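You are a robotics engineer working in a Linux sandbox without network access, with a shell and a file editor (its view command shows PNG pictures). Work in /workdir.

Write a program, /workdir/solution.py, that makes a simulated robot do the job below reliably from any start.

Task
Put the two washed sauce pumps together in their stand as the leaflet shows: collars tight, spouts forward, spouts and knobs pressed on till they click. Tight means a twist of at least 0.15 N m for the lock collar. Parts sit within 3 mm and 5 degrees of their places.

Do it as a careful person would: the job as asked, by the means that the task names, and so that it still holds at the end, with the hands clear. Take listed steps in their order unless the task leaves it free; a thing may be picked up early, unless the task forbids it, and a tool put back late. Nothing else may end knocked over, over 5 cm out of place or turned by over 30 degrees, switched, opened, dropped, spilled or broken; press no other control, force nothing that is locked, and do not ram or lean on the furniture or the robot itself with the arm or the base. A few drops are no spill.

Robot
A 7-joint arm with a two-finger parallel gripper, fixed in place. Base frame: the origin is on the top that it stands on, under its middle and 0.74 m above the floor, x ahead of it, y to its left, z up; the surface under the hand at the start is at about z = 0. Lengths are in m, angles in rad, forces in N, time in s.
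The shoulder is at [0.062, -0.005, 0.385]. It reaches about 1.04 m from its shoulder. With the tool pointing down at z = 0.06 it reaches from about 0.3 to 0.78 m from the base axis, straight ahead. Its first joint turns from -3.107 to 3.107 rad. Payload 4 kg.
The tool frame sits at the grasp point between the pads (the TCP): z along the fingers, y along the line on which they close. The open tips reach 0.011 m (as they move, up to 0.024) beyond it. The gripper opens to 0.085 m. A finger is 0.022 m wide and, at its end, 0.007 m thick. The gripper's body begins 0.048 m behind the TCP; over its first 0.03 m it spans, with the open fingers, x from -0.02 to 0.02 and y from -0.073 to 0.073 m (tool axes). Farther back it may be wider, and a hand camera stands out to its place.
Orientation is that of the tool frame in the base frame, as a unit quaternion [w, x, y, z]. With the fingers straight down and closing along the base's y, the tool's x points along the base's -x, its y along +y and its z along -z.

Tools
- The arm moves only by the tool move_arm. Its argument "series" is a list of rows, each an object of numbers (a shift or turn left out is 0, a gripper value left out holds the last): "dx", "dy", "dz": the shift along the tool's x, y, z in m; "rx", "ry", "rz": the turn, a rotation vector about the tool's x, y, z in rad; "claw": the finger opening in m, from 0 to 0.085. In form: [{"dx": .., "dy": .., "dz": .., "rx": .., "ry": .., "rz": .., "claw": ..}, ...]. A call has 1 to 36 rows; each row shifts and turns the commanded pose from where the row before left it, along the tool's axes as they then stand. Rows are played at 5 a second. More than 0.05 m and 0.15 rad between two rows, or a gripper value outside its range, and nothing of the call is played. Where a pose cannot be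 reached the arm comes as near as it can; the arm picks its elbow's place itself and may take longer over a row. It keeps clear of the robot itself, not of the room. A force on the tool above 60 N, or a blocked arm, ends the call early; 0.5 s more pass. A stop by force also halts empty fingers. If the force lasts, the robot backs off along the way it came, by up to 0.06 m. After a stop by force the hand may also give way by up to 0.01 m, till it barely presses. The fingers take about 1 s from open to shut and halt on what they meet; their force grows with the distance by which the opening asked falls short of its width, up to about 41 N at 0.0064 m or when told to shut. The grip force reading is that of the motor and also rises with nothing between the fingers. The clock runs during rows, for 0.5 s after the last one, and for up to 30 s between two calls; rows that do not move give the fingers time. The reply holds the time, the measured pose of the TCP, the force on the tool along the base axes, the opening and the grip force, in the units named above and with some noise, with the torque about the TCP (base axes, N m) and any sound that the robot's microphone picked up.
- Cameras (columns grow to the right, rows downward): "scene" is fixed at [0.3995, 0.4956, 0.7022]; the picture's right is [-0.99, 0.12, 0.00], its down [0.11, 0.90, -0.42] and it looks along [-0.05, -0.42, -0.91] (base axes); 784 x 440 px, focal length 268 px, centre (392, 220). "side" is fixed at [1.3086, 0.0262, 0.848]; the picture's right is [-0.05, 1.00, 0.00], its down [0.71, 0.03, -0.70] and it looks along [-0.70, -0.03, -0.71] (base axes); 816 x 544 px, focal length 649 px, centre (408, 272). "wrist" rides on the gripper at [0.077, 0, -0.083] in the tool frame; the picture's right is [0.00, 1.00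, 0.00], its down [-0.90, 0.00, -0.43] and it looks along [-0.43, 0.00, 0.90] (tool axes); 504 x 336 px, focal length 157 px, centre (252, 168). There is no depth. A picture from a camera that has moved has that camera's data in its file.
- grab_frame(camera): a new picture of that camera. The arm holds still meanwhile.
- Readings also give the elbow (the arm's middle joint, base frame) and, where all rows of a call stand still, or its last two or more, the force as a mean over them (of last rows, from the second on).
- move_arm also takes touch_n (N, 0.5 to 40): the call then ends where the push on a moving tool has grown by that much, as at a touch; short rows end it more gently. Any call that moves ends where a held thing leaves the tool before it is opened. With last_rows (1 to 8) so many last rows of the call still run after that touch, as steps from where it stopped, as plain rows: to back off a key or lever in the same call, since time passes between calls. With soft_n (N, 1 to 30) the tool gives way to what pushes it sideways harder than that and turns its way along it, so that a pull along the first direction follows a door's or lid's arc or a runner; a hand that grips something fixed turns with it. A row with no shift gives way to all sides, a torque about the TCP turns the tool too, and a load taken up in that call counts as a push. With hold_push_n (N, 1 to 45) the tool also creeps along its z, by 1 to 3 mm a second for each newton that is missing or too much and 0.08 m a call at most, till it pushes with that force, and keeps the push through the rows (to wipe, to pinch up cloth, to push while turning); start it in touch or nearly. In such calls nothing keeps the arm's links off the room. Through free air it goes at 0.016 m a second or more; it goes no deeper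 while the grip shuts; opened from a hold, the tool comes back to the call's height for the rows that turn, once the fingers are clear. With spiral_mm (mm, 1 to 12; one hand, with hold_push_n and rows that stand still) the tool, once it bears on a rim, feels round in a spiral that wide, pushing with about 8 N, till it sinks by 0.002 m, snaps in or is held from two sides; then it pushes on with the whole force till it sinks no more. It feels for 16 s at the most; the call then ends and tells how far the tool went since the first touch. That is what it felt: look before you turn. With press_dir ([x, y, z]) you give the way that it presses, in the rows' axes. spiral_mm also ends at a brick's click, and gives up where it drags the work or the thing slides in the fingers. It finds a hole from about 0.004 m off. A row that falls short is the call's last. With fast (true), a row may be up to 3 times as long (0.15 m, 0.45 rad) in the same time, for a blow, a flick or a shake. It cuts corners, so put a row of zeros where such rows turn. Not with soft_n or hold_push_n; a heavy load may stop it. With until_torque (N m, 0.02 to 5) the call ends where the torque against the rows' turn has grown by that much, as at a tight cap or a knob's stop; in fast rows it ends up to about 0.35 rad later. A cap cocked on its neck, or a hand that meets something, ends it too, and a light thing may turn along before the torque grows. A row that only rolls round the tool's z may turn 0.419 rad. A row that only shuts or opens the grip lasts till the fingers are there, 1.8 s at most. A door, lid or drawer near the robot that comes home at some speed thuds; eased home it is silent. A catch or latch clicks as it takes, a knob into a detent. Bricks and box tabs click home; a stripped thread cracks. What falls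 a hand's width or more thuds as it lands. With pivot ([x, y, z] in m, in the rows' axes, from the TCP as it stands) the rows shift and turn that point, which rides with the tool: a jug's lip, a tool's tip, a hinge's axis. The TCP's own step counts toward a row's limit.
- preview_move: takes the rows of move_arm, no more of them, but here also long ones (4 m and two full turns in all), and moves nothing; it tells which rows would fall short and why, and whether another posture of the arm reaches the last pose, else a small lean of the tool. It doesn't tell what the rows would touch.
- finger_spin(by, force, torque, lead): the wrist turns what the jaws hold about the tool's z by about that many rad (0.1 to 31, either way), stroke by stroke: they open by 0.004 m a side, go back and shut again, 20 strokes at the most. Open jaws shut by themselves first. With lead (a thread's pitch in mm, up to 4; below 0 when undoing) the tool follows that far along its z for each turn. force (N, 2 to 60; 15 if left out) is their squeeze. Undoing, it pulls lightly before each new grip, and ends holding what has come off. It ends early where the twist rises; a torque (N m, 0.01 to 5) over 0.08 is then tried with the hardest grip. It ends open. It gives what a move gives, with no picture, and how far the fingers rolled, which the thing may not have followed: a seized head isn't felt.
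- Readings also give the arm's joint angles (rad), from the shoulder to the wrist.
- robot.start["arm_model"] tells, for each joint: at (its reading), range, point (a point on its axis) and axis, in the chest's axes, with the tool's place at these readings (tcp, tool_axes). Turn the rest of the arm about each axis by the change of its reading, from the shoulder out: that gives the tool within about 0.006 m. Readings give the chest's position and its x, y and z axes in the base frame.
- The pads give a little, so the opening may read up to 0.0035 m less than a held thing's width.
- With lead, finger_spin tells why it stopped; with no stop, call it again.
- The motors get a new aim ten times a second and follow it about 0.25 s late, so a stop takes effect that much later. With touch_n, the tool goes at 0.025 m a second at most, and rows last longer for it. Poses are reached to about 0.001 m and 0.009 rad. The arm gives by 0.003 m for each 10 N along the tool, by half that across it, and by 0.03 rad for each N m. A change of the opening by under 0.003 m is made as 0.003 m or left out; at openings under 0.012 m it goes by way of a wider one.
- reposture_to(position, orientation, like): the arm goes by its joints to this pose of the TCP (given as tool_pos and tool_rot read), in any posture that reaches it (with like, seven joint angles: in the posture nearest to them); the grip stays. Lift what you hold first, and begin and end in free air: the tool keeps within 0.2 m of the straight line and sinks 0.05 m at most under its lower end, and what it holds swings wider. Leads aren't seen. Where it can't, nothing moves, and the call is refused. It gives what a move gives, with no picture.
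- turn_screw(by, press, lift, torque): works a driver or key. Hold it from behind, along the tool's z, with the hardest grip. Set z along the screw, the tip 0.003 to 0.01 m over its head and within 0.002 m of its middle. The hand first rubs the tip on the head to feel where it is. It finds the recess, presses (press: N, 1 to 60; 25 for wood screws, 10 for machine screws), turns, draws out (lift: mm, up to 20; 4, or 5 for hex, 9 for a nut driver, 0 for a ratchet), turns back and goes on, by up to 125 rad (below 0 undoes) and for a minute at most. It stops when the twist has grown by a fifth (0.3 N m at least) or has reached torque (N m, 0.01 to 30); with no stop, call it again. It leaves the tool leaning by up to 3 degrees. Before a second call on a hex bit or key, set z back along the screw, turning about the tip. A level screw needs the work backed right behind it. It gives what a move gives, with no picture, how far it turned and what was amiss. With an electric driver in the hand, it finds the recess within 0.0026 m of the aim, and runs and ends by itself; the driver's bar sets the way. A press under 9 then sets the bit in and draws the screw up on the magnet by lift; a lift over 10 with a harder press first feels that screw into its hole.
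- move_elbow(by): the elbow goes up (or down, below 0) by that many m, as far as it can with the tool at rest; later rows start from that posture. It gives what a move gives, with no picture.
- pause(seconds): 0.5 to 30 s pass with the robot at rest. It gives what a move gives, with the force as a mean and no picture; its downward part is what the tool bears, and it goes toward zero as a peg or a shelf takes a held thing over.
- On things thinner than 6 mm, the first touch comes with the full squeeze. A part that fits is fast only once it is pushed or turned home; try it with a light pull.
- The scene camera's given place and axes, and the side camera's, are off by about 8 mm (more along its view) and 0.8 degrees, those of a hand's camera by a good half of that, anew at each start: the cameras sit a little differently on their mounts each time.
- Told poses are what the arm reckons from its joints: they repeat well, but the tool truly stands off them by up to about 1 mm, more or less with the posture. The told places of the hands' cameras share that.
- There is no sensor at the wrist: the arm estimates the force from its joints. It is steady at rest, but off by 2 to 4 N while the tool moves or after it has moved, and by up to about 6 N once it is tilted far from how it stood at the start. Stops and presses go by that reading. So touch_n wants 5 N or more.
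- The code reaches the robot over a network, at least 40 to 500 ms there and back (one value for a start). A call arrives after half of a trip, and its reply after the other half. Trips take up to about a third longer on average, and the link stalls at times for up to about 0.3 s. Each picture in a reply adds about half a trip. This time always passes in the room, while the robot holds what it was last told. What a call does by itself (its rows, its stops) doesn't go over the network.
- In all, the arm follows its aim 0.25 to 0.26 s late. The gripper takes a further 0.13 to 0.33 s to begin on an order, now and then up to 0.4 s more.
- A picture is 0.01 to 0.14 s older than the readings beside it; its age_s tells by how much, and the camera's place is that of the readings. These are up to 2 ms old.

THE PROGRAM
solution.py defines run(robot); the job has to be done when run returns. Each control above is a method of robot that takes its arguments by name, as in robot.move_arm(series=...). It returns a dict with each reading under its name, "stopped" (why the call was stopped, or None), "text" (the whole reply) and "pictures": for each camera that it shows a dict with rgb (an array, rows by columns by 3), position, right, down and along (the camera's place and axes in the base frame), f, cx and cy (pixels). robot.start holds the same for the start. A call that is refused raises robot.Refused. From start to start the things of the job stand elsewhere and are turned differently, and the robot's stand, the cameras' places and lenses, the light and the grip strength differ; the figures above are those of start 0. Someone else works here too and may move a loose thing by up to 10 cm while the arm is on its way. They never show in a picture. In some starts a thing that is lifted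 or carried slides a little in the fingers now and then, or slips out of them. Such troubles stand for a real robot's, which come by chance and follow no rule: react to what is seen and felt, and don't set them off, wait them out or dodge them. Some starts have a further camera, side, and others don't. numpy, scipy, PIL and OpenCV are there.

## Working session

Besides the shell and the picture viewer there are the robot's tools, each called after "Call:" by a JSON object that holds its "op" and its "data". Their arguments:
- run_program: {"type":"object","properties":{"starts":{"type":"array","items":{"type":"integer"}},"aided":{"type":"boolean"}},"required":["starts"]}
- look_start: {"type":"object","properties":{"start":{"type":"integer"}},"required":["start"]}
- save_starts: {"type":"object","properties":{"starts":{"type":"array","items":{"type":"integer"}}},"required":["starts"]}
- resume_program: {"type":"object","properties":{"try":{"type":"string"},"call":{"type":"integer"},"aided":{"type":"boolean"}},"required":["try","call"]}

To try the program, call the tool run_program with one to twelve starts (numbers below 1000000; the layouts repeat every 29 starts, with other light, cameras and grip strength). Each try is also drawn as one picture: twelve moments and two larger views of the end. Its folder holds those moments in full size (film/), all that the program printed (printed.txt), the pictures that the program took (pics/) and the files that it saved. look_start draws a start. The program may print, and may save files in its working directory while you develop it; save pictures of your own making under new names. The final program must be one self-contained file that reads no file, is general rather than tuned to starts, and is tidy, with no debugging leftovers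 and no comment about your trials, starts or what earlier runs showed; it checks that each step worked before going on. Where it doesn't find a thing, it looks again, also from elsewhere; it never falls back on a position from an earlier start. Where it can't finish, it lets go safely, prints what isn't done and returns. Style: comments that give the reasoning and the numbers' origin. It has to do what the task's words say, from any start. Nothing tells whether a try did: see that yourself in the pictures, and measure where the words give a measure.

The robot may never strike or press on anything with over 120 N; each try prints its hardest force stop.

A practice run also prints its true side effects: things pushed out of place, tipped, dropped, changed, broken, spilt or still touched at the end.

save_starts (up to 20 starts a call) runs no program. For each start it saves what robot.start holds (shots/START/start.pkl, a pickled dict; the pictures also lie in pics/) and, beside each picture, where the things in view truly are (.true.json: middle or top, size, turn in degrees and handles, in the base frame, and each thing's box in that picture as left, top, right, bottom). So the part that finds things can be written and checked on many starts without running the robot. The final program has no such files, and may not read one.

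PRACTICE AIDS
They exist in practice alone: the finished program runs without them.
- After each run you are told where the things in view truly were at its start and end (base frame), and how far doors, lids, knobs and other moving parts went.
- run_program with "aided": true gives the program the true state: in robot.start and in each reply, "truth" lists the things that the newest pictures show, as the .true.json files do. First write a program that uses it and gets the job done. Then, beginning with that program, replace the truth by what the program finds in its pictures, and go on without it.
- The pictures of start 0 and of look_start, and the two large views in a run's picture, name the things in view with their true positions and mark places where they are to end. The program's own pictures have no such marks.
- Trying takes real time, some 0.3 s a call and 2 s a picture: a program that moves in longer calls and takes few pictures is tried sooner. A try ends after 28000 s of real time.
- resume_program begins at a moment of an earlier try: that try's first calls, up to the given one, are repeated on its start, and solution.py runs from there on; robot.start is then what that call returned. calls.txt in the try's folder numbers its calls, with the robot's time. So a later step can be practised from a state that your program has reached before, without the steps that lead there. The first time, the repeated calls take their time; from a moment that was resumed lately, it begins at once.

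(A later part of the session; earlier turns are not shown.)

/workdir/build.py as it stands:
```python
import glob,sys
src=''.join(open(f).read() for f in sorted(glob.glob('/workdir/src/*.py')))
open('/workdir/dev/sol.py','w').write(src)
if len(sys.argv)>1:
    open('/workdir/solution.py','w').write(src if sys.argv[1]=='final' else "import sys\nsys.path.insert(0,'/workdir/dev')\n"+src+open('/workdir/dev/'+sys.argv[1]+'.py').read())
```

```bash
cd /workdir && cat src/i_grasp.py; cat dev/t8.py
```

```text
# ---------------------------------------------------------------------------
# Choosing a grip that suits both where a part lies and where it is to go.
# ---------------------------------------------------------------------------

SPINS = np.arange(24) * 15 * DEG
# The hand comes in and backs off along its axis by this much, and lifts a part by that much:
# enough to draw a cover out of its holder, which is 33 mm deep.
BACK_OFF, LIFT = 55 * MM, 45 * MM
# A part waits this far above its host while the camera looks past it.
HOVER = 35 * MM


@dataclasses.dataclass(eq=False)
class Place:
    """Where a part is to be set down: a pose in the frame of its host."""

    host: Thing
    offset: np.ndarray
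    entry: float = 0.0    # from how far above that pose the two can touch
    play: float = 0.0     # the room to each side on the way in; 0 on open ground
    slack: float = 0.0    # how far above that pose the part may be let go
    beyond: float = 4 * MM  # how far the hand aims past it; that is enough to make a touch of 7 N
    guide: Thing = None   # a rod that the part has to be threaded on first
    firm: bool = False    # whether only the kind's first hold will do
    onward: float = 0.0   # if the part only waits here: the cost of the rest of the way
    goals: tuple = ()     # and the places that it may go on to

    @property
    def T(self):
        return self.host.T @ self.offset

    @property
    def shallow(self):
        return 5 * MM < self.entry < 10 * MM

    def after(self, motion, **changes):
        return dataclasses.replace(self, offset=self.offset @ motion, **changes)


def likenesses(kind):
    """The turns of a part, in its own frame, that change nothing."""
    return [turn(EZ, angle) for angle in SPINS[::24 // (kind.turns or 24)]]


def alike(kind, T):
    """All poses that a part may be taken to have: a ball has no axis, and a ring no top."""
    poses = [T @ like for like in likenesses(kind)]
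    if kind is BALL:
        poses += [turned(kind, P, rot(lean * DEG * P[:3, 1])) for P in poses for lean in (-40, -20, 20, 40)]
    if kind is RING and tilt_of(T) > 60 * DEG:
        poses += [turned(kind, P, rot(np.pi * P[:3, 0])) for P in poses]
    return np.array(poses)


def backed(T, by):
    return T @ up(-by)


class Grips:
    """All ways to hold a kind: tool poses in its frame, their holds, and what speaks against each."""

    def __init__(self, kind):
        self.kind, self.fitting, rows = kind, {}, []
        for hold in kind.holds:
            a, b, width, closing, cost = hold
            axis, length, tip = unit(b - a), norm(b - a), tip_reach(width)
            if closing is None:
                sides = [rot(axis * spin) @ EY for spin in (SPINS if kind.turns else SPINS[:1])]
            else:
                sides = [closing, -closing]
            # What is thin and lies low has to be pinched by a corner of the pads: the steps are finer.
            thin = 5 * MM < width < 25 * MM and kind is not PLUNGER
            asides = (0, -4, 4, -6, 6, -8, 8) if thin else (0, -7, 7)
            depths = np.arange(-3, 13, 1.5) if thin else (-6, -3, 0, 3, 5, 7, 10, 14)
            for pitch, aside, deep in itertools.product(SPINS, asides, depths):
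                # The hold's line in the plane of the pads, which are 22 mm wide and 37 mm long.
                middle = np.array([aside * MM, 0, tip - deep * MM])
                line = middle + np.outer(np.linspace(-0.5, 0.5, 21) * length, rot(-pitch * EY) @ -EZ)
                line = line[(np.abs(line[:, 0]) < 11 * MM) & (line[:, 2] < tip) & (line[:, 2] > tip - 37 * MM)]
                contact = length * len(line) / 21
                if contact < min(5 * MM, 0.99 * length):
                    continue
                margin = min(11 * MM - abs(line[:, 0].mean()), tip - line[:, 2].mean())
                if margin < 2.4 * MM:
                    continue
                against = (cost + 2.5 * max(1 - contact / min(length, 14 * MM), 0)
                           + 2.5 * max(1 - margin / (6 * MM), 0) + 0.03 * abs(aside))
                for y in sides:
                    R = np.array([np.cross(y, -axis), y, -axis]).T @ rot(pitch * EY)
                    rows.append((pose((a + b) / 2 - R @ middle, R), hold, against))
        self.T, self.cost = np.array([row[0] for row in rows]), np.array([row[2] for row in rows])
        self.holds = [row[1] for row in rows]
        self.width = np.array([hold[2] for hold in self.holds])
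        self.firm = np.array([hold is kind.holds[0] for hold in self.holds])

    def room(self, k, gap, back=0.0):
        """How far the part is from the hand, opened by gap on each side and backed off."""
        if (k, gap, back) not in self.fitting:
            P = apply(inv(backed(self.T[k], back)), self.kind.points)
            self.fitting[k, gap, back] = hand(round((self.width[k] + 2 * gap) / MM)).distance(P).min()
        return self.fitting[k, gap, back]


grips_of = functools.lru_cache(maxsize=None)(Grips)


# Balls that lie within the hand (x, y, z, radius): a quick way to rule out most poses.
HAND_CORE = np.array([(0, 0, -139, 47), (0, 0, -258, 58), (0, 0, -67, 23), (0, 46, -67, 23), (0, -46, -67, 23),
                      (85, 0, -95, 16), (60, 29, -150, 20), (60, -29, -150, 20), (-45, 0, -95, 15)]) * MM


def awkwardness(tools, width, rise, obstacles):
    """What speaks against tool poses that have to be reached from that much higher up."""
    lean = 1 + tools[..., 2, 2]
    # The fingers' lowest corner has to stay above the table; at 80 degrees of lean the hand does not.
    low = (tools[..., 2, 3] + tools[..., 2, 2] * tip_reach(width) - np.abs(tools[..., 2, 0]) * 11 * MM
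           - np.abs(tools[..., 2, 1]) * (width / 2 + 10 * MM))
    low -= ground_under(tools[..., :3, 3] + tools[..., :3, 2] * tip_reach(width)[:, None], obstacles.things)
    cost = np.where((low < MM) | (lean > 0.85), np.inf, 6 * lean)
    there = tools[np.isfinite(cost)]
    raised, back = there.copy(), there.copy()
    raised[:, 2, 3] += rise
    back[:, :3, 3] -= BACK_OFF * there[:, :3, 2]
    cost[np.isfinite(cost)] += np.max([strain(T) for T in (there, raised, back)], 0)
    for *centre, radius in HAND_CORE:
        P = tools[np.isfinite(cost)][:, :3] @ (*centre, 1)
        hit = (P[:, 2] < radius) | np.isfinite(obstacles.tree.query(P, distance_upper_bound=radius)[0])
        cost[np.isfinite(cost)] += np.where(hit, np.inf, 0)
    return cost


def place_costs(grips, place, obstacles, usable=True):
    """What speaks against each grip at a place."""
    usable = usable & (grips.firm | (not place.firm))
    cost = np.full(len(grips.T), np.inf)
    cost[usable] = place.onward + awkwardness(shifted(place.T, EZ * place.slack) @ grips.T[usable],
                                              grips.width[usable], place.entry + HOVER, obstacles)
    return cost


def free_gap(grips, k, tool, obstacles, gaps, rise=0.0):
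    """The widest of these gaps beside a part with which the hand is free at a pose and on its
    way to or from there; None if there is none."""
    width = grips.width[k]

    def free(T, opening, needed):
        return obstacles.hand_room(T, opening, enough=needed + MM) >= needed

    if not all(free(shifted(tool, EZ * h), width, 1.2 * MM) for h in np.arange(0, rise + MM, 15 * MM)):
        return None
    for gap in gaps:
        gap = min(gap, (0.085 - width) / 2)
        if free(tool, width + gap, 1.2 * MM) and all(
                free(backed(tool, back), width + 2 * gap, (1.2 + 50 * back) * MM)
                and grips.room(k, gap, back) > min(gap - MM, 2 * MM) for back in np.arange(4) * BACK_OFF / 3):
            return gap
    return None


PICK_GAPS, RELEASE_GAPS = (11 * MM, 7 * MM, 4 * MM), (6 * MM, 3 * MM)


@dataclasses.dataclass
class Plan:
    """One grip that takes a part from where it lies to a place."""

    cost: float
    hold: tuple
    part: np.ndarray    # the pose that the part is taken to have
    tool: np.ndarray    # the tool's pose on it
    opening: float      # of the fingers, as they come in
    release: float      # and as they leave
    wish: Place         # the place as it was asked for
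    place: Place        # the same, turned as suits the grip


def plans(room, thing, wishes, lift=LIFT, start=None, along=None):
    """Ways to lift a thing and bring it to any of these places in one grip, the easiest first.
    start is a pose to reckon from instead of its present one, along a thing that goes with it."""
    kind, grips, obstacles = thing.kind, grips_of(thing.kind), room.obstacles(thing, along)
    parts = alike(kind, thing.T if start is None else start)
    places = [wish.after(like) for wish in wishes for like in likenesses(kind)]
    if not places:
        return
    picks = parts[:, None] @ grips.T
    pick_cost = awkwardness(picks, grips.width, lift, obstacles)
    pick_cost += 0.1 * (3 - np.sum(picks[..., :3, :3] * room.arm.T[:3, :3], (-1, -2)))
    place_cost = np.array([place_costs(grips, place, obstacles, np.isfinite(pick_cost.min(0))) for place in places])
    for place, cost in zip(places, place_cost):
        # The camera should see the host, with no tall neighbour in between.
        if place.play:
            mouth = apply(place.T, EZ * (place.entry + 2 * MM))
            eyes = (place.T @ grips.T[np.isfinite(cost)])[:, :3] @ (*LENS, 1) + EZ * (place.entry + HOVER)
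            for other in room.others(thing, place.host, place.guide):
                if other.mounted and norm(other.middle - mouth) < 0.15:
                    back = inv(other.T)
                    cost[np.isfinite(cost)] += 1.5 * other.kind.hides(apply(back, eyes), apply(back, mouth), 0)
    pick_order, place_order = pick_cost.argsort(0), place_cost.argsort(0)
    near_pick = obstacles.around(parts[0, :3, 3], 0.52)

    @functools.lru_cache(maxsize=None)
    def pick_gap(k, i):
        return free_gap(grips, k, picks[i, k], near_pick, PICK_GAPS, lift)

    @functools.lru_cache(maxsize=None)
    def release_gap(k, j):
        tool = shifted(places[j].T, EZ * places[j].slack) @ grips.T[k]
        return free_gap(grips, k, tool, obstacles, RELEASE_GAPS, places[j].entry + HOVER)

    def enter(k, a, b):
        if a < len(parts) and b < len(places):
            cost = grips.cost[k] + pick_cost[pick_order[a, k], k] + place_cost[place_order[b, k], k]
            if np.isfinite(cost):
                heapq.heappush(queue, (cost, k, a, b, False))

    # The costly checks are made only for the most promising grip at a time.
    queue = []
    for k in range(len(grips.T)):
        enter(k, 0, 0)
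    for _ in range(12000):
        if not queue:
            return
        cost, k, a, b, checked = heapq.heappop(queue)
        i, j = pick_order[a, k], place_order[b, k]
        if checked:
            openings = grips.width[k] + 2 * np.array([pick_gap(k, i), release_gap(k, j)])
            yield Plan(cost, grips.holds[k], parts[i], picks[i, k], *openings,
                       wishes[j * len(wishes) // len(places)], places[j])
            enter(k, a + 1, b)
        elif grips.room(k, 0.6 * MM) < 0:
            continue
        elif pick_gap(k, i) is None:
            enter(k, a + 1, b)
        elif release_gap(k, j) is None:
            enter(k, a, b + 1)
        else:
            narrow = max(PICK_GAPS[0] - pick_gap(k, i), 0) + max(RELEASE_GAPS[0] - release_gap(k, j), 0)
            heapq.heappush(queue, (cost + 0.2 * narrow / MM, k, a, b, True))


# Setting a part down and taking it anew costs as much as a rather awkward grip.
REGRIP = 5


def leading_to(room, thing, rests, goals):
    """Those of the rests from which one grip seems to take a thing to any of the goals, each
    with the cost of that."""
    kind, grips, obstacles = thing.kind, grips_of(thing.kind), room.obstacles(thing)
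    ahead = np.min([place_costs(grips, goal.after(like), obstacles) + grips.cost
                    for goal in goals for like in likenesses(kind)], 0, initial=np.inf)
    usable = np.isfinite(ahead)
    for rest in rests if usable.any() else ():
        tools = alike(kind, rest.T)[:, None] @ grips.T[usable]
        cost = awkwardness(tools, grips.width[usable], LIFT, obstacles) + ahead[usable]
        if np.isfinite(cost).any():
            yield dataclasses.replace(rest, onward=rest.onward + REGRIP + cost.min(), goals=goals)


def sure_plans(room, thing, places):
    """A few plans for each of the places, but for a rest only if the way on is really free."""
    places = list(places)
    for _ in range(14):
        some = list(itertools.islice(plans(room, thing, places), 3))
        if not some:
            return
        wish = some[0].wish
        places.remove(wish)
        if not wish.goals or next(plans(room, thing, wish.goals, start=wish.T), None):
            yield from (plan for plan in some if plan.wish is wish)


def open_places(room, thing, down):
    """The two roomiest spots on the mats where a thing may be set down for a new grip."""
    kind, others = thing.kind, room.others(thing)
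    points = np.vstack([apply(t.T, t.kind.points) for t in others])
    points = points[points[:, 2] > MAT_TOP + 2 * MM, :2]
    spots = []
    for mat in (t for t in others if t.kind in MAT_PLACES):
        for x, y in itertools.product(np.arange(-4, 6) * 0.02, np.arange(-3, 4) * 0.02):
            clear = norm(points - apply(mat.T, (x, y, 0))[:2]).min()
            spots.append((clear, mat, flat(x, y)))
    spots = [max((s for s in spots if s[1].kind is mat), key=lambda s: s[0]) for mat in MAT_PLACES]
    rest = resting(kind, np.array(down, float), MAT_TOP)
    wide = norm(apply(rest, kind.points)[:, :2]).max()
    headings = SPINS[:1] if kind.turns == 0 and abs(down[2]) > 0.99 else SPINS[::2]
    return [Place(mat, at @ turn(EZ, heading) @ rest, slack=2 * MM * (kind.radius < 30 * MM))
            for clear, mat, at in spots if clear > wide + 8 * MM for heading in headings]


def peg_places(room):
    """A spout can't stand; it waits on one of the mat's pegs, which are 13 mm high."""
    mat = room.of(PARTS_MAT)[0]
    return [Place(mat, flat(x * MM, y * MM, MAT_TOP, heading), 13 * MM, 0.9 * MM, 2.5 * MM)
            for x, y in SPOUT_PEGS for heading in SPINS]


def vacant(room, thing, places):
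    """Those of the places where the thing would be clear of all but its host."""
    return [place for place in places
            if all(overlap(Thing(thing.kind, place.T), other) < -3 * MM
                   for other in room.others(thing, place.host) if not (other.kind is VALVE and other.mounted))]


def all_rests(room, thing):
    """Everywhere that a thing can wait, in any way that it can lie."""
    rests = [rest for down in thing.kind.rests + thing.kind.falls for rest in open_places(room, thing, down)]
    return rests + (vacant(room, thing, peg_places(room)) if thing.kind is SPOUT else [])
from dbg import *
import time,sys,types
def fake(st):
    room=Room.__new__(Room); room.things=scene(st); room.held=None; room.floor=0; room.views=[]
    room.arm=types.SimpleNamespace(T=pose((0.45,0,0.3),rot(np.pi*EZ)@DOWN),width=0.085)
    return room
def lean(T): return np.arccos(np.clip(-T[2,2],-1,1))/DEG+.5
def desc(p,kind): 
    h=[h is p.hold for h in kind.holds].index(True)
    return '%.1f h%d %d/%d g%d/%d'%(p.cost-p.place.onward,h,lean(p.tool),lean(p.place.T@inv(p.part)@p.tool),round((p.opening-p.hold[2])*500),round((p.release-p.hold[2])*500))
if __name__=='__main__':
  for st in map(int,sys.argv[1:]):
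    room=fake(st); stand=room.things[0]; out=[]
    for t in list(room.things):
        if t.kind in KIT: square_up(t)
        if t.kind is VALVE and any(o.kind is VALVE and norm(o.middle-t.middle)<0.013 for o in room.things[:room.things.index(t)]): room.things.remove(t)
        if t.kind is COLLAR and t.T[2,2]<0: t.T=turned(COLLAR,t.T,rot(np.pi*EX))
    pumps=[Pump(room,stand,-0.0488,RED_KNOB),Pump(room,stand,0.0488,YELLOW_KNOB)]; T0=time.time()
    import sol
    def fake_move(room,thing,rests):
        p=next(sure_plans(room,thing,rests),None)
        out.append('  aside %s %s'%(thing.kind.name,p and (p.place.host.kind.name,int(tilt_of(p.place.T)/DEG),desc(p,thing.kind))))
        if p: thing.T=p.place.T
        return bool(p)
    sol.move_aside=fake_move; clear_round_stand(room,pumps)
    for kind0 in (JAR,COVER,BALL,PLUNGER,COLLAR,RING,None,VALVE,SPOUT):
        for pump in pumps:
            kind=kind0 or pump.knob; place=pump.place(kind)
            if not room.loose(kind): out.append('no '+kind.name); continue
            thing=min(room.loose(kind),key=lambda t:norm(t.middle-place.T[:3,3])); t0=time.time(); where=np.round(apply(inv(stand.T),thing.middle)[:2]*100).astype(int)
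            o=' %s %s t%d'%(kind.name,where,tilt_of(thing.T)/DEG)
            for n in range(5):
                p=next(pump.ways(thing,place),None)
                if p is None:
                    o+=' NONE'
                    try: make_room(room,thing); continue
                    except Trouble: n=9; break
                o+=' -> %s %s'%(p.place.host.kind.name[:3]+'%d'%(tilt_of(p.place.T)/DEG+.5) if p.place.onward else '',desc(p,kind)); thing.T=p.place.T
                if not p.place.onward: break
            if n or p.cost>6: out.append(o+' %.0fs'%(time.time()-t0))
            thing.T=place.T; pump.accept(thing,place.offset if kind is not BALL else flat(-0.017,0,0.004))
    print(st,'%.0fs'%(time.time()-T0),'\n   '.join(out),flush=True)
```

```bash
cd /workdir && python3 build.py trace && wc -l solution.py
```

```text
2693 solution.py
```

Call:
{"op": "run_program", "data": {"starts": [4], "aided": true}}

```text
start 4: the program ran to its end; ended at 2548 s after 1478 calls; force stops 0; side effects: sp spout1 on the floor; picture: runs/024_start4/film.png
truly, at the start (base frame, m): sauce jar middle [0.726, -0.152, 0.062], turned 34.0 degrees; pump cover middle [0.737, -0.382, 0.055], turned -35.0 degrees; pump plunger middle [0.327, 0.012, 0.077], turned -45.0 degrees; portion ring middle [0.544, 0.132, 0.008], turned 109.0 degrees; outlet valve middle [0.358, 0.338, 0.007], turned 45.0 degrees; sauce jar middle [0.67, -0.012, 0.059], turned 26.0 degrees; pump cover middle [0.576, -0.212, 0.063], turned 130.0 degrees; valve ball middle [0.463, 0.156, 0.017], turned -51.0 degrees; pump plunger middle [0.286, 0.054, 0.077], turned -45.0 degrees; portion ring middle [0.216, 0.132, 0.016], turned 111.0 degrees; outlet valve middle [0.563, 0.069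, 0.011], turned 93.0 degrees; lock collar middle [0.384, 0.182, 0.017], turned -45.0 degrees; ketchup knob middle [0.295, 0.18, 0.021], turned -41.0 degrees; sauce spout middle [0.249, 0.098, 0.04], turned 135.0 degrees; lock collar middle [0.329, 0.135, 0.017], turned -45.0 degrees; mustard knob middle [0.384, 0.087, 0.021], turned -45.0 degrees
truly, at the end (base frame, m): sauce jar middle [0.48, -0.004, 0.062], turned 134.0 degrees; pump cover middle [0.48, -0.004, 0.081], turned 135.0 degrees; pump plunger middle [0.536, -0.086, 0.123], turned -57.0 degrees; portion ring middle [0.535, -0.086, 0.149], turned 47.0 degrees; outlet valve middle [0.502, 0.019, 0.131], turned -154.0 degrees; sauce jar middle [0.548, -0.073, 0.062], turned -45.0 degrees; pump cover middle [0.548, -0.073, 0.081], turned 135.0 degrees; valve ball middle [0.467, -0.018, 0.041], turned 172.0 degrees; pump plunger middle [0.467, -0.017, 0.123], turned -67.0 degrees; portion ring middle [0.467, -0.017, 0.149], turned -78.0 degrees; outlet valve middle [0.572, -0.049, 0.131], turned 78.0 degrees; lock collar middle [0.467, -0.017, 0.132], turned 168.0 degrees; ketchup knob middle [0.536, -0.086, 0.195], turned -68.0 degrees; sauce spout middle [0.588, -0.032, 0.152], turned 135.0 degrees; lock collar middle [0.535, -0.086, 0.132], turned 123.0 degrees; mustard knob middle [0.467, -0.017, 0.195], turned -165.0 degrees
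trying again: the cover does not sit right
trying again: the part slipped out of the fingers
trying again: no spout was found
trying again: no spout was found
trying again: no spout was found
trying again: no spout was found
trying again: no spout was found
trying again: no spout was found
Stopped, as no spout was found. Not done: spout in place (yellow knob pump), spout pressed on (yellow knob pump), centred at the end (red knob pump), centred at the end (yellow knob pump).
```

```bash
cd /workdir && cat runs/024_start4/log.txt | cut -c1-200 | head -330
```

```text
 101  171 p25 survey [] [-0.8 -3.8 -0.8]
 101  171 p25 == clear_round_stand  real 109
 101  171 p25 == mount jar real 110
 109  184 p27  seen jar [668.6 -12.7 57.9] y116 t5.3 err[-1.4 -0.7 -1.1] b0.71
 111  190 p27  plan 0.2 w58 lean 5/0 open 80/70 -> stand
 119  204 p28  took jar [668.7 -12.7 58.2] y-64 t5.1 err[-1.3 -0.7 -0.8] moved [0.1 -0.1 0.3] w58.0
 122  209 p29  inhand jar [545.4 -73.7 129.7] y-135 t0.3 err[-1.6 -0.7 -0.3] d [-0.0 0.0 6.2] [-0.  -0.1  0.3] s0.46
 122  209 p29  aim mouth [-1.6 -0.5 39.1] seat [-1.6 -0.5 0.1]
 127  219 p29  short 0.0 off [0.5 0.4]
 135  229 p31  measured
 135  229 p31  accept jar [544.9 -73.6 61.4] y-135 t0.2 err[-1.1 -0.6 -0.6] rel [-0.8 0.7 -0.6]
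 135  229 p31 == mount jar real 144
 143  239 p33  seen jar [723.8 -153.2 61.0] y123 t1.2 err[-2.2 -1.2 -1.0] b0.70
 145  243 p33  plan 0.5 w58 lean 1/0 open 80/70 -> stand
 150  254 p34  took jar [723.7 -153.0 61.0] y123 t1.4 err[-2.3 -1.0 -1.0] moved [-0.1 0.2 0.1] w58.0
 153  260 p35  inhand jar [478.1 -3.2 136.1] y-136 t0.3 err[0.1 -1.2 -0.9] d [0.6 -0.0 -0.1] [ 0.  -0.1  0.2] s0.45
 153  260 p35  aim mouth [-0.2 -1.3 39.0] seat [-0.2 -1.3 0.0]
 158  270 p35  short -0.2 off [0.5 0.4]
 166  280 p37  measured
 166  280 p37  accept jar [477.0 -5.7 61.8] y-135 t0.5 err[0.0 -0.7 -0.2] rel [-1.5 -1.1 -0.2]
 166  280 p37 == mount cover real 176
 174  290 p39  seen cover [574.9 -212.0 62.8] y40 t0.9 err[-1.2 -0.6 -0.4] b0.56
 176  295 p39  plan 0.1 w62 lean 1/0 open 84/74 -> jar
 184  309 p40  took cover [575.1 -212.2 62.6] y40 t0.3 err[-0.8 -0.4 -0.4] moved [0.2 -0.2 -0.2] w62.1
 187  314 p41  inhand cover [544.3 -73.9 205.8] y45 t1.0 err[-0.3 -0.3 0.1] d [-0.7 0.0 -0.3] [-0.1 -1.1 -0. ] s0.50
 187  314 p41  aim mouth [0.4 0.3 90.0] seat [0.4 0.3 0.0]
 192  326 p41  short 1.0 off [-0.9 -0.1]
 200  336 p43  measured jar [543.0 -75.3 61.5] y-140 t0.2 err[-3.0 -2.3 -0.5] off[-3.3 0.8]
 200  336 p43 RECOVER the cover does not sit right
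 208  346 p45  seen cover [545.2 -74.5 80.8] y44 t0.6 err[-1.1 -0.6 -0.4] b0.56
 214  354 p47  measured jar [545.2 -72.9 61.7] y-139 t0.1 err[-0.8 0.1 -0.3] off[-0.2 1.0]
 214  354 p47  accept cover [545.0 -74.5 80.8] y44 t0.1 err[-1.0 -0.4 -0.2] rel [-1.1 -1.1 -0.0]
 214  354 p47 == mount cover real 220
 222  365 p49  seen cover [735.6 -383.3 54.9] y-125 t1.3 err[-0.8 -0.7 -0.5] b0.57
 224  370 p49  plan 3.6 w33 lean 15/15 open 55/45 -> jar
 232  383 p50  took cover [735.5 -383.2 55.0] y-124 t1.7 err[-0.7 -0.5 -0.5] moved [-0.2 0.1 0.1] w31.9
 235  392 p51  inhand cover [492.6 -30.8 204.3] y44 t2.1 err[0.3 0.6 0.6] d [-0.6 0.1 0.2] [-0.2 -1.3  0.9] s0.55
 235  392 p51  aim mouth [0.5 -0.1 90.0] seat [0.5 -0.1 -0.0]
 241  406 p51  short 1.5 off [-0.8 0.6]
 249  416 p53  measured jar [475.1 -7.4 61.8] y-135 t0.6 err[-2.9 -3.4 -0.2] off[-4.0 -1.0]
 249  416 p53  accept cover [477.6 -5.1 80.5] y45 t0.3 err[-0.5 -0.9 -0.5] rel [3.5 -0.1 -0.5]
 249  416 p53 == mount ball real 266
 257  429 p55  seen ball [616.3 51.7 8.0] y-180 t0.0 err[-0.7 -1.3 -1.0] b0.76
 259  434 p55  plan 0.7 w17 lean 0/0 open 39/29 -> cover
 265  445 p56  took ball [616.3 52.0 8.0] y-60 t0.0 err[-0.8 -1.0 -1.0] moved [-0.0 0.2 -0.0] w16.8
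 268  455 p57  inhand ball [533.0 -86.4 178.8] y60 t0.3 err[-0.9 -0.4 -0.2] d [0.0 -0.0 0.2] [-0. -0.  0.] s0.49
 268  455 p57  aim mouth [1.0 -0.5 2.0] seat [1.0 -0.5 0.0]
 273  462 p57  short -0.8 off [-0.6 0.1]
 281  474 p59  measured cover [544.8 -74.7 80.6] y44 t0.1 err[-0.2 -0.6 -0.4] off[-1.6 0.0]
 281  474 p59  accept ball [0.0 0.1 8.5] y0 t0.0 rel [-321.1 433.9 -30.3]
 281  474 p59 == mount ball real 301
 289  486 p61  seen ball [462.3 155.4 16.0] y-180 t0.0 err[-0.7 -0.6 -1.0] b0.67
 291  491 p61  plan 0.7 w17 lean 0/0 open 39/29 -> cover
 299  504 p62  took ball [462.4 155.5 16.0] y-165 t0.0 err[-0.7 -0.4 -1.0] moved [0.0 0.1 0.0] w16.8
 302  511 p63  inhand ball [465.9 -17.7 178.7] y60 t0.3 err[-0.0 0.3 -1.3] d [-0.1 -0.0 0.1] [ 0.  0. -0.] s0.44
 302  511 p63  aim mouth [0.3 0.3 1.9] seat [0.3 0.3 -0.1]
 307  519 p63  short -0.4 off [0.1 -0.3]
 308  520 p63 HEARD thud
 315  530 p65  measured cover [477.5 -4.8 80.3] y45 t0.2 err[-0.6 -0.6 -0.7] off[-0.2 -0.6]
 315  530 p65  accept ball [0.0 0.1 8.5] y0 t0.0 rel [-317.4 341.2 -30.3]
 315  530 p65 == mount plunger real 335
 323  542 p67  seen plunger [326.9 12.0 75.1] y-33 t0.6 err[-0.4 0.1 -1.9] b0.47
 325  546 p67  plan 0.4 w12 lean 1/0 open 34/24 -> cover
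 333  559 p68  took plunger [326.9 12.0 75.1] y72 t0.5 err[-0.3 0.3 -1.9] moved [0.1 0.1 -0.0] w11.9
 336  564 p69  inhand plunger [537.7 -78.0 239.6] y59 t0.2 err[-0.1 0.1 -1.4] d [-0.4 -0.0 -0.1] [ 0.  -0.1 -0. ] s0.40
 336  564 p69  aim mouth [0.7 0.1 82.0] seat [0.7 0.1 0.0]
 342  577 p69  short -1.2 off [0.7 -0.6]
 350  589 p71  measured cover [545.5 -74.9 80.8] y45 t0.1 err[-0.5 -0.8 -0.2] off[-1.3 -0.6]
 350  589 p71  accept plunger [533.4 -87.7 121.9] y59 t0.6 err[-0.3 0.0 -1.2] rel [-0.7 -1.3 -0.3]
 350  589 p71 == mount plunger real 374
 358  601 p73  seen plunger [285.4 53.7 76.6] y-94 t0.8 err[-0.7 0.3 -0.4] b0.47
 360  606 p73  plan 0.6 w12 lean 15/15 open 34/24 -> cover
 366  617 p74  took plunger [285.2 53.4 76.6] y146 t0.3 err[-0.9 -0.3 -0.4] moved [-0.1 -0.2 0.0] w11.6
 369  621 p75  inhand plunger [460.1 -7.4 238.1] y120 t0.7 err[0.1 -0.8 0.0] d [-0.0 0.0 -0.0] [0.  0.5 0. ] s0.49
 369  621 p75  aim mouth [-0.3 1.0 82.0] seat [-0.3 1.0 0.0]
 375  634 p75  short 0.9 off [-0.3 0.1]
 383  646 p77  measured cover [477.4 -3.4 80.6] y44 t0.2 err[-0.7 -0.2 -0.3] off[0.7 0.5]
 383  646 p77  accept plunger [464.6 -16.1 121.3] y120 t0.3 err[-0.2 -0.3 -1.7] rel [-1.1 -0.4 -0.8]
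 383  646 p77 == mount collar real 410
 391  658 p79  seen collar [328.3 134.6 17.0] y-3 t0.0 err[-0.7 -0.4 -0.0] b0.71
 393  662 p79  plan 0.0 w43 lean 0/0 open 65/55 -> cover
 401  676 p80  took collar [328.2 134.6 17.0] y-108 t0.0 err[-0.8 -0.4 -0.0] moved [-0.0 0.0 -0.0] w42.9
 404  685 p81  inhand collar [543.3 -68.3 234.2] y60 t0.1 err[-0.7 -0.3 -0.8] d [-0.3 0.0 0.5] [ 0.   0.2 -0. ] s0.54
 404  685 p81  aim mouth [-0.4 -1.0 64.0] seat [0.1 -0.4 -0.0]
 410  698 p81  short -0.9 off [-0.7 -0.6]
 418  709 p83  measured cover [546.2 -75.6 81.1] y45 t0.1 err[0.2 -0.5 0.2] off[-1.4 -1.6]
 418  709 p83  accept collar [532.8 -87.9 134.9] y60 t1.4 err[-0.2 0.1 -1.1] rel [-1.4 0.8 -1.1]
 418  709 p83 == tighten  real 452
 434  805 p85  measured cover [545.3 -72.3 81.1] y46 t0.1 err[-0.7 -0.2 0.2] off[0.3 1.4]
 434  805 p85  collar high -0.8
 434  805 p85 == centre  real 558
 434  805 p85 == mount collar real 558
 442  817 p87  seen collar [383.4 181.0 17.0] y-22 t0.0 err[-0.6 -1.0 -0.0] b0.72
 444  821 p87  plan 0.0 w43 lean 0/0 open 65/55 -> cover
 452  835 p88  took collar [383.4 181.0 17.0] y-157 t0.0 err[-0.6 -1.0 -0.0] moved [0.0 0.0 -0.0] w42.3
 455  842 p89  inhand collar [474.4 2.5 233.9] y59 t0.5 err[-0.6 -0.5 -1.1] d [-0.1 -0.0 0.6] [-0.   0.2 -0. ] s0.57
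 455  842 p89  aim mouth [0.1 -0.2 64.0] seat [0.8 0.1 0.0]
 466  860 p89  short 0.4 off [0.5 1.1]
 474  872 p91  measured cover [479.3 -1.6 80.7] y44 t0.2 err[0.3 0.5 -0.2] off[3.3 0.4]
 474  872 p91  accept collar [465.9 -14.5 134.8] y60 t1.7 err[-1.1 -0.5 -1.2] rel [-1.9 0.0 -0.9]
 474  872 p91 == tighten  real 615
 490  967 p93  measured cover [479.4 -3.0 81.0] y44 t0.3 err[0.4 1.1 0.0] off[2.3 -0.7]
 490  967 p93  collar high -0.1
 490  967 p93 == centre  real 729
 492  972 p93  plan 0.8 w62 lean 15/15 open 84/74 -> cover
 509  998 p95  measured cover [476.9 -4.8 80.6] y45 t0.1 err[-1.0 -0.7 -0.4] off[-0.6 -0.0]
 509  998 p95 == mount ring real 754
 517 1013 p97  seen ring [544.0 131.3 8.0] y32 t0.0 err[-0.0 -0.8 -0.0] b0.62
 519 1017 p97  plan 0.2 w24 lean 0/0 open 46/36 -> cover
 524 1027 p98  took ring [543.8 131.0 7.9] y122 t0.0 err[-0.1 -1.0 -0.1] moved [-0.1 -0.2 -0.0] w23.2
 527 1032 p99  inhand ring [533.5 -84.1 234.2] y61 t0.6 err[-0.5 -0.1 -0.8] d [0.1 -0.0 0.2] [-0.   0.1  0. ] s0.49
 527 1032 p99  aim mouth [0.8 -0.6 50.0] seat [0.8 0.4 0.0]
 532 1042 p99  short -0.7 off [-0.7 -0.5]
 540 1055 p101  measured cover [545.8 -72.5 81.3] y46 t0.2 err[-0.2 -0.4 0.4] off[0.4 0.9]
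 540 1055 p101  accept ring [533.4 -85.2 147.7] y60 t0.4 err[-0.6 -0.2 -1.3] rel [-0.8 0.1 -1.6]
 540 1055 p101 == mount ring real 793
 548 1067 p103  seen ring [216.2 131.3 16.0] y10 t0.0 err[0.3 -0.8 0.0] b0.69
 548 1067 p103  no plan
 548 1067 p103 MAKE ROOM
 556 1082 p105  seen spout [249.1 97.2 39.3] y44 t2.5 err[-1.7 -2.3 -0.8] b0.44
 556 1082 p105  no plan
 564 1096 p107  seen red knob [294.4 179.7 21.0] y101 t0.0 err[-0.6 -0.3 0.0] b0.82
 566 1100 p107  plan 0.4 w36 lean 15/15 open 58/48 -> jar mat
 571 1110 p108  took red knob [294.4 179.8 21.0] y176 t0.0 err[-0.6 -0.2 0.0] moved [-0.0 0.1 0.0] w35.7
 574 1117 p109  inhand red knob [744.0 -141.4 55.1] y54 t0.3 err[-0.0 -0.4 -0.9] d [-0.6 -0.0 0.3] [-0.  -0.1 -0. ] s0.51
 574 1117 p109  aim mouth [0.0 0.0 0.0] seat [0.0 0.0 0.0]
 579 1125 p109  short -0.7 off [1.5 -0.2]
 589 1142 p111  seen ring [216.1 131.2 16.0] y9 t0.0 err[0.2 -0.9 0.0] b0.71
 591 1149 p111  plan 4.9 w24 lean 30/30 open 46/36 -> cover
 599 1162 p112  took ring [216.0 131.2 16.0] y-96 t0.0 err[-0.0 -0.8 -0.0] moved [-0.1 0.1 -0.0] w24.1
 602 1170 p113  inhand ring [465.0 -15.4 234.8] y75 t0.4 err[0.0 -0.5 -0.2] d [-0.3 -0.0 0.1] [-0.  -0.1 -0. ] s0.62
 602 1170 p113  aim mouth [0.3 0.7 50.1] seat [0.5 1.1 0.1]
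 607 1181 p113  short -0.1 off [-0.5 -0.5]
 615 1193 p115  measured cover [476.8 -4.6 81.0] y45 t0.2 err[-1.2 -0.5 0.0] off[-0.7 0.2]
 615 1193 p115  accept ring [465.0 -16.2 148.3] y76 t0.7 err[0.0 -0.3 -0.8] rel [0.4 0.1 -0.7]
 615 1193 p115 == mount red knob real 884
 623 1205 p117  seen red knob [744.3 -142.5 21.0] y-49 t0.0 err[-0.7 -0.5 -0.0] b0.80
 625 1209 p117  plan 0.4 w36 lean 15/15 open 58/48 -> cover
 631 1220 p118  took red knob [744.4 -142.6 20.9] y176 t0.0 err[-0.6 -0.6 -0.1] moved [0.2 -0.1 -0.0] w36.0
 634 1226 p119  inhand red knob [534.4 -102.9 238.0] y-89 t0.3 err[-0.6 -0.9 -0.0] d [0.3 -0.0 0.4] [ 0. -0. -0.] s0.55
 634 1226 p119  aim mouth [0.2 -1.2 8.0] seat [0.1 0.1 0.0]
 645 1243 p119  short 0.4 off [0.0 -0.8]
 653 1253 p121  measured cover [545.7 -73.0 81.2] y46 t0.2 err[-0.3 -0.8 0.2] off[0.1 0.6]
 653 1253 p121  accept red knob [533.9 -85.8 196.3] y-89 t0.9 err[-0.1 -0.8 0.3] rel [-0.7 -0.9 0.2]
 653 1253 p121 == press_knob  real 924
 661 1267 p121 HEARD snap
 665 1273 p121 == mount yellow knob real 950
 673 1286 p123  seen yellow knob [383.3 86.8 21.0] y135 t0.0 err[-0.7 -0.2 0.0] b0.84
 675 1289 p123  plan 0.0 w36 lean 0/0 open 58/48 -> cover
 683 1302 p124  took yellow knob [383.2 86.7 21.0] y180 t0.0 err[-0.8 -0.3 0.0] moved [-0.1 -0.0 -0.0] w36.0
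 686 1309 p125  inhand yellow knob [470.7 -7.7 239.3] y60 t0.3 err[-0.3 0.3 0.3] d [-0.1 0.0 0.2] [ 0.  0. -0.] s0.48
 686 1309 p125  aim mouth [0.3 -0.5 8.0] seat [0.9 0.6 0.0]
 697 1326 p125  short 0.3 off [-0.1 -0.7]
 705 1337 p127  measured cover [477.2 -4.1 81.1] y45 t0.2 err[-0.7 -0.0 0.1] off[-0.0 0.3]
 705 1337 p127  accept yellow knob [464.7 -17.1 195.6] y60 t0.8 err[-0.2 -0.0 -0.4] rel [-1.5 -0.4 -0.4]
 705 1337 p127 == press_knob  real 997
 714 1354 p127 HEARD snap
 718 1360 p127 == mount valve real 1031
 726 1371 p129  seen valve [561.9 68.5 11.0] y60 t0.0 err[-1.1 -0.6 -0.0] b0.69
 728 1381 p129  plan 3.1 w14 lean 0/0 open 36/26 -> cover
 734 1392 p130  took valve [561.9 68.4 11.0] y-135 t0.0 err[-1.1 -0.6 0.0] moved [-0.1 -0.0 0.0] w13.3
 737 1397 p131  inhand valve [567.2 -49.5 175.3] y-149 t0.5 err[-0.9 -0.5 -0.7] d [-0.4 0.0 0.0] [ 0.  -0.1 -0. ] s0.37
 737 1397 p131  aim mouth [1.3 0.8 8.7] seat [1.3 0.8 -0.0]
 747 1412 p131  short -1.0 off [0.9 -0.6]
 758 1430 p133  measured cover [546.9 -72.6 80.7] y46 t0.2 err[-0.1 0.5 -0.2] off[1.1 0.1]
 758 1430 p133  accept valve [570.5 -49.3 130.2] y-149 t0.3 err[-0.6 -0.2 -0.8] rel [1.0 -0.6 -0.3]
 758 1430 p133 == mount valve real 1099
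 766 1443 p135  seen valve [357.8 337.3 6.9] y136 t90.0 err[1.1 -2.0 -0.1] b0.63
 768 1453 p135  plan 12.7 w14 lean 60/30 open 36/26 -> parts mat rest t0
 776 1467 p136  took valve [358.0 337.5 6.9] y136 t90.0 err[1.3 -1.8 -0.1] moved [0.2 0.2 -0.0] w13.3
 779 1473 p137  inhand valve [330.3 214.0 52.7] y-150 t0.1 err[0.2 0.1 -0.3] d [0.2 0.0 0.2] [-0.  -0.1 -0. ] s0.38
 779 1473 p137  aim mouth [0.0 0.0 0.0] seat [0.0 0.0 0.0]
 781 1477 p137  short 0.4 off [0.1 0.5]
 791 1493 p139  seen valve [329.6 213.1 19.0] y78 t0.0 err[-0.3 -0.9 0.0] b0.71
 793 1498 p139  plan 2.5 w14 lean 0/0 open 36/26 -> cover
 801 1512 p140  took valve [329.9 213.1 19.0] y-27 t0.0 err[-0.2 -1.0 0.0] moved [0.2 -0.1 0.0] w13.3
 805 1524 p141  inhand valve [502.5 29.6 174.3] y75 t0.5 err[-0.4 0.6 -0.7] d [-0.2 -0.0 0.1] [ 0.  -0.1 -0. ] s0.40
 805 1524 p141  aim mouth [1.2 -0.1 8.6] seat [1.2 -0.1 -0.1]
 816 1541 p141  short -1.1 off [0.6 0.1]
 827 1557 p143  measured cover [479.5 -4.1 80.9] y45 t0.2 err[-0.4 -0.0 0.0] off[1.6 -1.4]
 827 1557 p143  accept valve [501.8 19.2 130.6] y75 t0.4 err[-0.1 0.2 -0.4] rel [0.2 0.6 -0.1]
 827 1557 p143 == mount spout real 1212
 835 1568 p145  seen spout [248.4 97.4 38.7] y44 t3.0 err[-2.3 -2.2 -1.9] b0.46
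 837 1575 p145  plan 1.3 w11 lean 15/15 open 33/23 -> cover
 845 1589 p146  took spout [248.3 97.1 39.6] y45 t3.9 err[-2.7 -2.5 -0.7] moved [-0.2 -0.3 0.9] w11.3
 848 1594 p147  inhand spout [587.0 -32.0 207.2] y45 t0.4 err[-2.4 -1.4 -1.0] d [0.2 0.1 -0.1] [0.1 0.6 0.4] s0.36
 848 1594 p147  aim mouth [0.7 -0.0 21.0] seat [0.7 -0.0 -0.0]
 853 1603 p147  short -0.4 off [-0.2 0.4]
 854 1606 p147 HEARD snap
 865 1620 p149  measured cover [547.2 -73.5 80.9] y45 t0.2 err[-0.7 -0.4 -0.0] off[0.7 -0.9]
 865 1620 p149  accept spout [587.6 -33.0 151.6] y45 t0.9 err[-1.9 -2.6 -0.3] rel [0.7 -0.3 -0.2]
 865 1620 p149 == mount spout real 1278
 889 1654 p155  seen spout [213.7 321.1 16.3] y-166 t109.3 b0.43
 891 1666 p155  plan 19.7 w30 lean 50/60 open 52/42 -> cover rest t0
 899 1679 p156  took spout [213.7 321.4 16.5] y-166 t109.6 moved [-0.0 0.4 0.2] w29.3
 900 1682 p156 HEARD thud
 900 1682 p156 RECOVER the part slipped out of the fingers
 901 1683 p156 HEARD thud, thud
 997 1820 p180 !! hunt no spout was found
 997 1820 p180 RECOVER no spout was found
1093 1966 p204 !! hunt no spout was found
1093 1966 p204 RECOVER no spout was found
1189 2110 p228 !! hunt no spout was found
1189 2110 p228 RECOVER no spout was found
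1285 2255 p252 !! hunt no spout was found
1285 2255 p252 RECOVER no spout was found
1381 2399 p276 !! hunt no spout was found
1381 2399 p276 RECOVER no spout was found
1477 2541 p300 !! hunt no spout was found
1477 2541 p300 RECOVER no spout was found
1478 2548 p300 end real 1826
```

```bash
cd /workdir && awk '$1>=865 && $1<=905' runs/024_start4/moves.txt | cut -c1-220; cat dev/dbg.py; ls runs/024_start4 runs/024_start4/film
```

```text
867 1625.0 move_arm 14  [248.8 279.3 107.1] F [-0.7, 0.9, 1.1] w22.9 e0.64   
868 1626.5 pause 0 {'seconds': 0.5} [249.4 279.4 107.1] F [-0.5, 0.9, 1.3] w22.9 e0.64   
871 1630.2 move_arm 7  [232.3 310.6 119.2] F [-2.0, 0.8, 0.4] w22.9 e0.67   
872 1631.6 pause 0 {'seconds': 0.5} [232.3 310.3 119.1] F [-2.0, 0.8, 0.3] w22.9 e0.67   
875 1636.6 move_arm 7  [363.9 270.7 106.5] F [-1.0, 1.3, 2.0] w22.9 e0.59   
876 1638.1 pause 0 {'seconds': 0.5} [363.8 270.7 106.6] F [-1.0, 1.1, 2.3] w22.9 e0.59   
879 1641.7 move_arm 7  [347.0 302.9 119.9] F [-2.4, 1.0, 1.0] w22.9 e0.64   
880 1643.2 pause 0 {'seconds': 0.5} [347.0 302.9 119.9] F [-2.5, 1.0, 1.0] w22.9 e0.64   
883 1647.5 move_arm 5  [270.7 311.9 104.9] F [-0.4, -1.0, 1.3] w22.9 e0.57   
884 1649.0 pause 0 {'seconds': 0.5} [271.0 311.8 104.9] F [-0.5, -0.8, 1.1] w22.9 e0.57   
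887 1652.7 move_arm 7  [238.6 322.8 117.2] F [-1.9, 1.2, 1.7] w22.9 e0.64   
888 1654.2 pause 0 {'seconds': 0.5} [238.7 322.9 117.2] F [-2.0, 0.9, 1.5] w22.9 e0.64   
891 1665.6 move_arm 15  [247.1 360.0 64.5] F [-2.5, -0.5, -1.8] w51.6 e0.46   
892 1667.1 pause 0 {'seconds': 0.5} [247.3 360.5 65.0] F [-2.8, -0.2, -1.9] w51.6 e0.46   
894 1671.7 move_arm 14 {'touch_n': 11} [240.5 320.1 28.4] F [-3.7, 0.2, -1.4] w51.6 e0.45   
895 1672.9 move_arm 1  [239.9 318.7 29.6] F [-3.8, 0.9, -0.9] w51.6 e0.46   
896 1674.1 move_arm 1  [240.7 319.7 30.4] F [-3.4, 0.3, -2.1] w51.6 e0.46   
897 1675.3 move_arm 1  [240.6 319.2 29.1] F [-3.2, 1.2, -0.9] w51.6 e0.45   
898 1677.3 move_arm 1  [240.6 319.4 29.2] F [-3.9, 1.6, -0.9] w29.3 e0.46   
899 1679.3 move_arm 5  [240.4 319.0 74.6] F [-3.8, -0.8, -2.4] w29.3 e0.49   
900 1681.7 move_arm 33  [280.6 301.0 251.4] F [-4.6, 0.9, -0.5] w0.0 e0.62 thud stopped in row 8: the held thing left the tool; the commanded pose is  
901 1683.3 move_arm 1  [280.6 301.3 251.9] F [-4.1, 0.4, -1.1] w20.0 e0.62 thud, thud  
903 1686.6 move_arm 9  [265.0 315.7 204.0] F [-0.1, -0.3, 0.0] w20.0 e0.75   
904 1688.1 pause 0 {'seconds': 0.5} [264.9 315.7 203.8] F [-0.2, -0.6, 0.1] w20.0 e0.75   
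from sol import *
from vlib import montage,truth,load_start
import pickle,glob,json
from PIL import Image
def crop(v,things=(),X=None,rad=0.06,out=300,others=(),hand_too=False):
    h_,w_=v.image.shape[:2]
    if X is None: s=out/h_; o0=np.zeros(2); size=(int(w_*s),out)
    else:
        u=v.project(np.array(X)); h=rad*v.f/max(apply(inv(v.T),X)[2],0.02); s=out/(2*h); o0=u-h; size=(out,out)
    src=v.image*(0.5+0.5*v.clear()[...,None]) if hand_too else v.image
    im=cv2.warpAffine(src,np.array([[s,0,-o0[0]*s],[0,s,-o0[1]*s]]),size,flags=cv2.INTER_CUBIC).clip(0,255).astype(np.uint8)
    for t in things:
        for tr in traces(t,[v],others):
            tr.locate()
            for p in (tr.pixels-o0)*s: cv2.circle(im,(int(p[0]*16),int(p[1]*16)),12,(255,0,255),-1,cv2.LINE_AA,4)
    return im
def tpose(st): return pose(st['tool_pos'],Rotation.from_quat(np.roll(st['tool_rot'],-1)).as_matrix())
N=pose((0.077,0,-0.083),np.array([[0,1,0],[-0.9027,0,-0.4303],[-0.4303,0,0.9027]]).T)
def old_views(run,mount):
    S=pickle.load(open(f'/workdir/runs/{run}/shots.pkl','rb'))
    return [View(s['pictures']['wrist'],mount,tpose(s['state']),s['state']['gripper_width']) if 'wrist' in s['pictures'] else None for s in S],S
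def show(t): return '%s %s yaw %.1f tilt %.1f'%(t.kind.name,np.round(t.middle*1000,1),yaw_of(t.T)/DEG,tilt_of(t.T)/DEG)

def survey_log(run,mount=None):
    """views of a Spy log"""
    s,l=pickle.load(open(f'/workdir/runs/{run}/log.pkl','rb'))
    mount=np.zeros(6) if mount is None else mount
    st=s; V=[]; tr=[]
    for n,k,o in l:
        if 'tool_pos' in o and n!='preview_move': st=o
        if n=='grab_frame' and 'wrist' in o['pictures']:
            V.append(View(o['pictures']['wrist'],tpose(st)@N,mount,tpose(st),st['gripper_width'])); tr.append(o.get('truth'))
    return s,V,tr
KINDS={k.name:k for k in list(KIT)+[STAND,LEAFLET,PEDESTAL,JAR_MAT,PARTS_MAT,BLUE_MAT,SURROUNDINGS]}
def scene(st):
    return [Thing(KINDS[n],T) for n,T in pickle.load(open('/workdir/dev/scenes.pkl','rb'))[st]]
np.set_printoptions(suppress=True,linewidth=200)
class Run:
    """pictures of a traced run; numbers as in log.txt (p1 = first)"""
    def __init__(s,name): s.dir=glob.glob(f'/workdir/runs/{name}*')[0]; s.M=pickle.load(open(s.dir+'/meta.pkl','rb'))
    def view(s,p,mount=None):
        m=s.M[p-1]; v=View(dict(m['pic'],rgb=cv2.imdecode(m['png'],1)),m['tool']@m.get('lens',N),m['mount'] if mount is None else mount,m['tool'],m['width'])
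        if m['held']: v.held=Thing(KINDS[m['held'][0]],m['tool']@m['held'][1])
        return v
    def things(s,p):
        out=[]
        for n,T,mo in s.M[p-1]['things']: out.append(Thing(KINDS[n],T)); out[-1].mounted=mo
        return out
    def truth(s,p,name=''): return [(t['name'],t['centre'],t.get('turn')) for t in s.M[p-1]['truth'] or [] if name in t['name']]
    def sheet(s,ps,path='/tmp/a.png',cols=3,out=336,X=None,rad=0.06,at=None,draw=True):
        ims=[]
        for p in ps:
            v=s.view(p); T=s.things(at or p)
            ims.append(crop(v,[t for t in T if t.kind in KIT or t.kind is STAND]*draw+[v.held]*bool(v.held and draw),X,rad,out,T))
        montage(ims,cols,path,labels=[str(p) for p in ps])
runs/024_start4:
calls.txt
film
film.png
log.txt
meta.pkl
moves.txt
pics
printed.txt
solution.py
state

runs/024_start4/film:
00_0s.png
01_45s.png
02_109s.png
03_219s.png
04_344s.png
05_537s.png
06_795s.png
07_1012s.png
08_1246s.png
09_1705s.png
10_2101s.png
11_2548s.png
```

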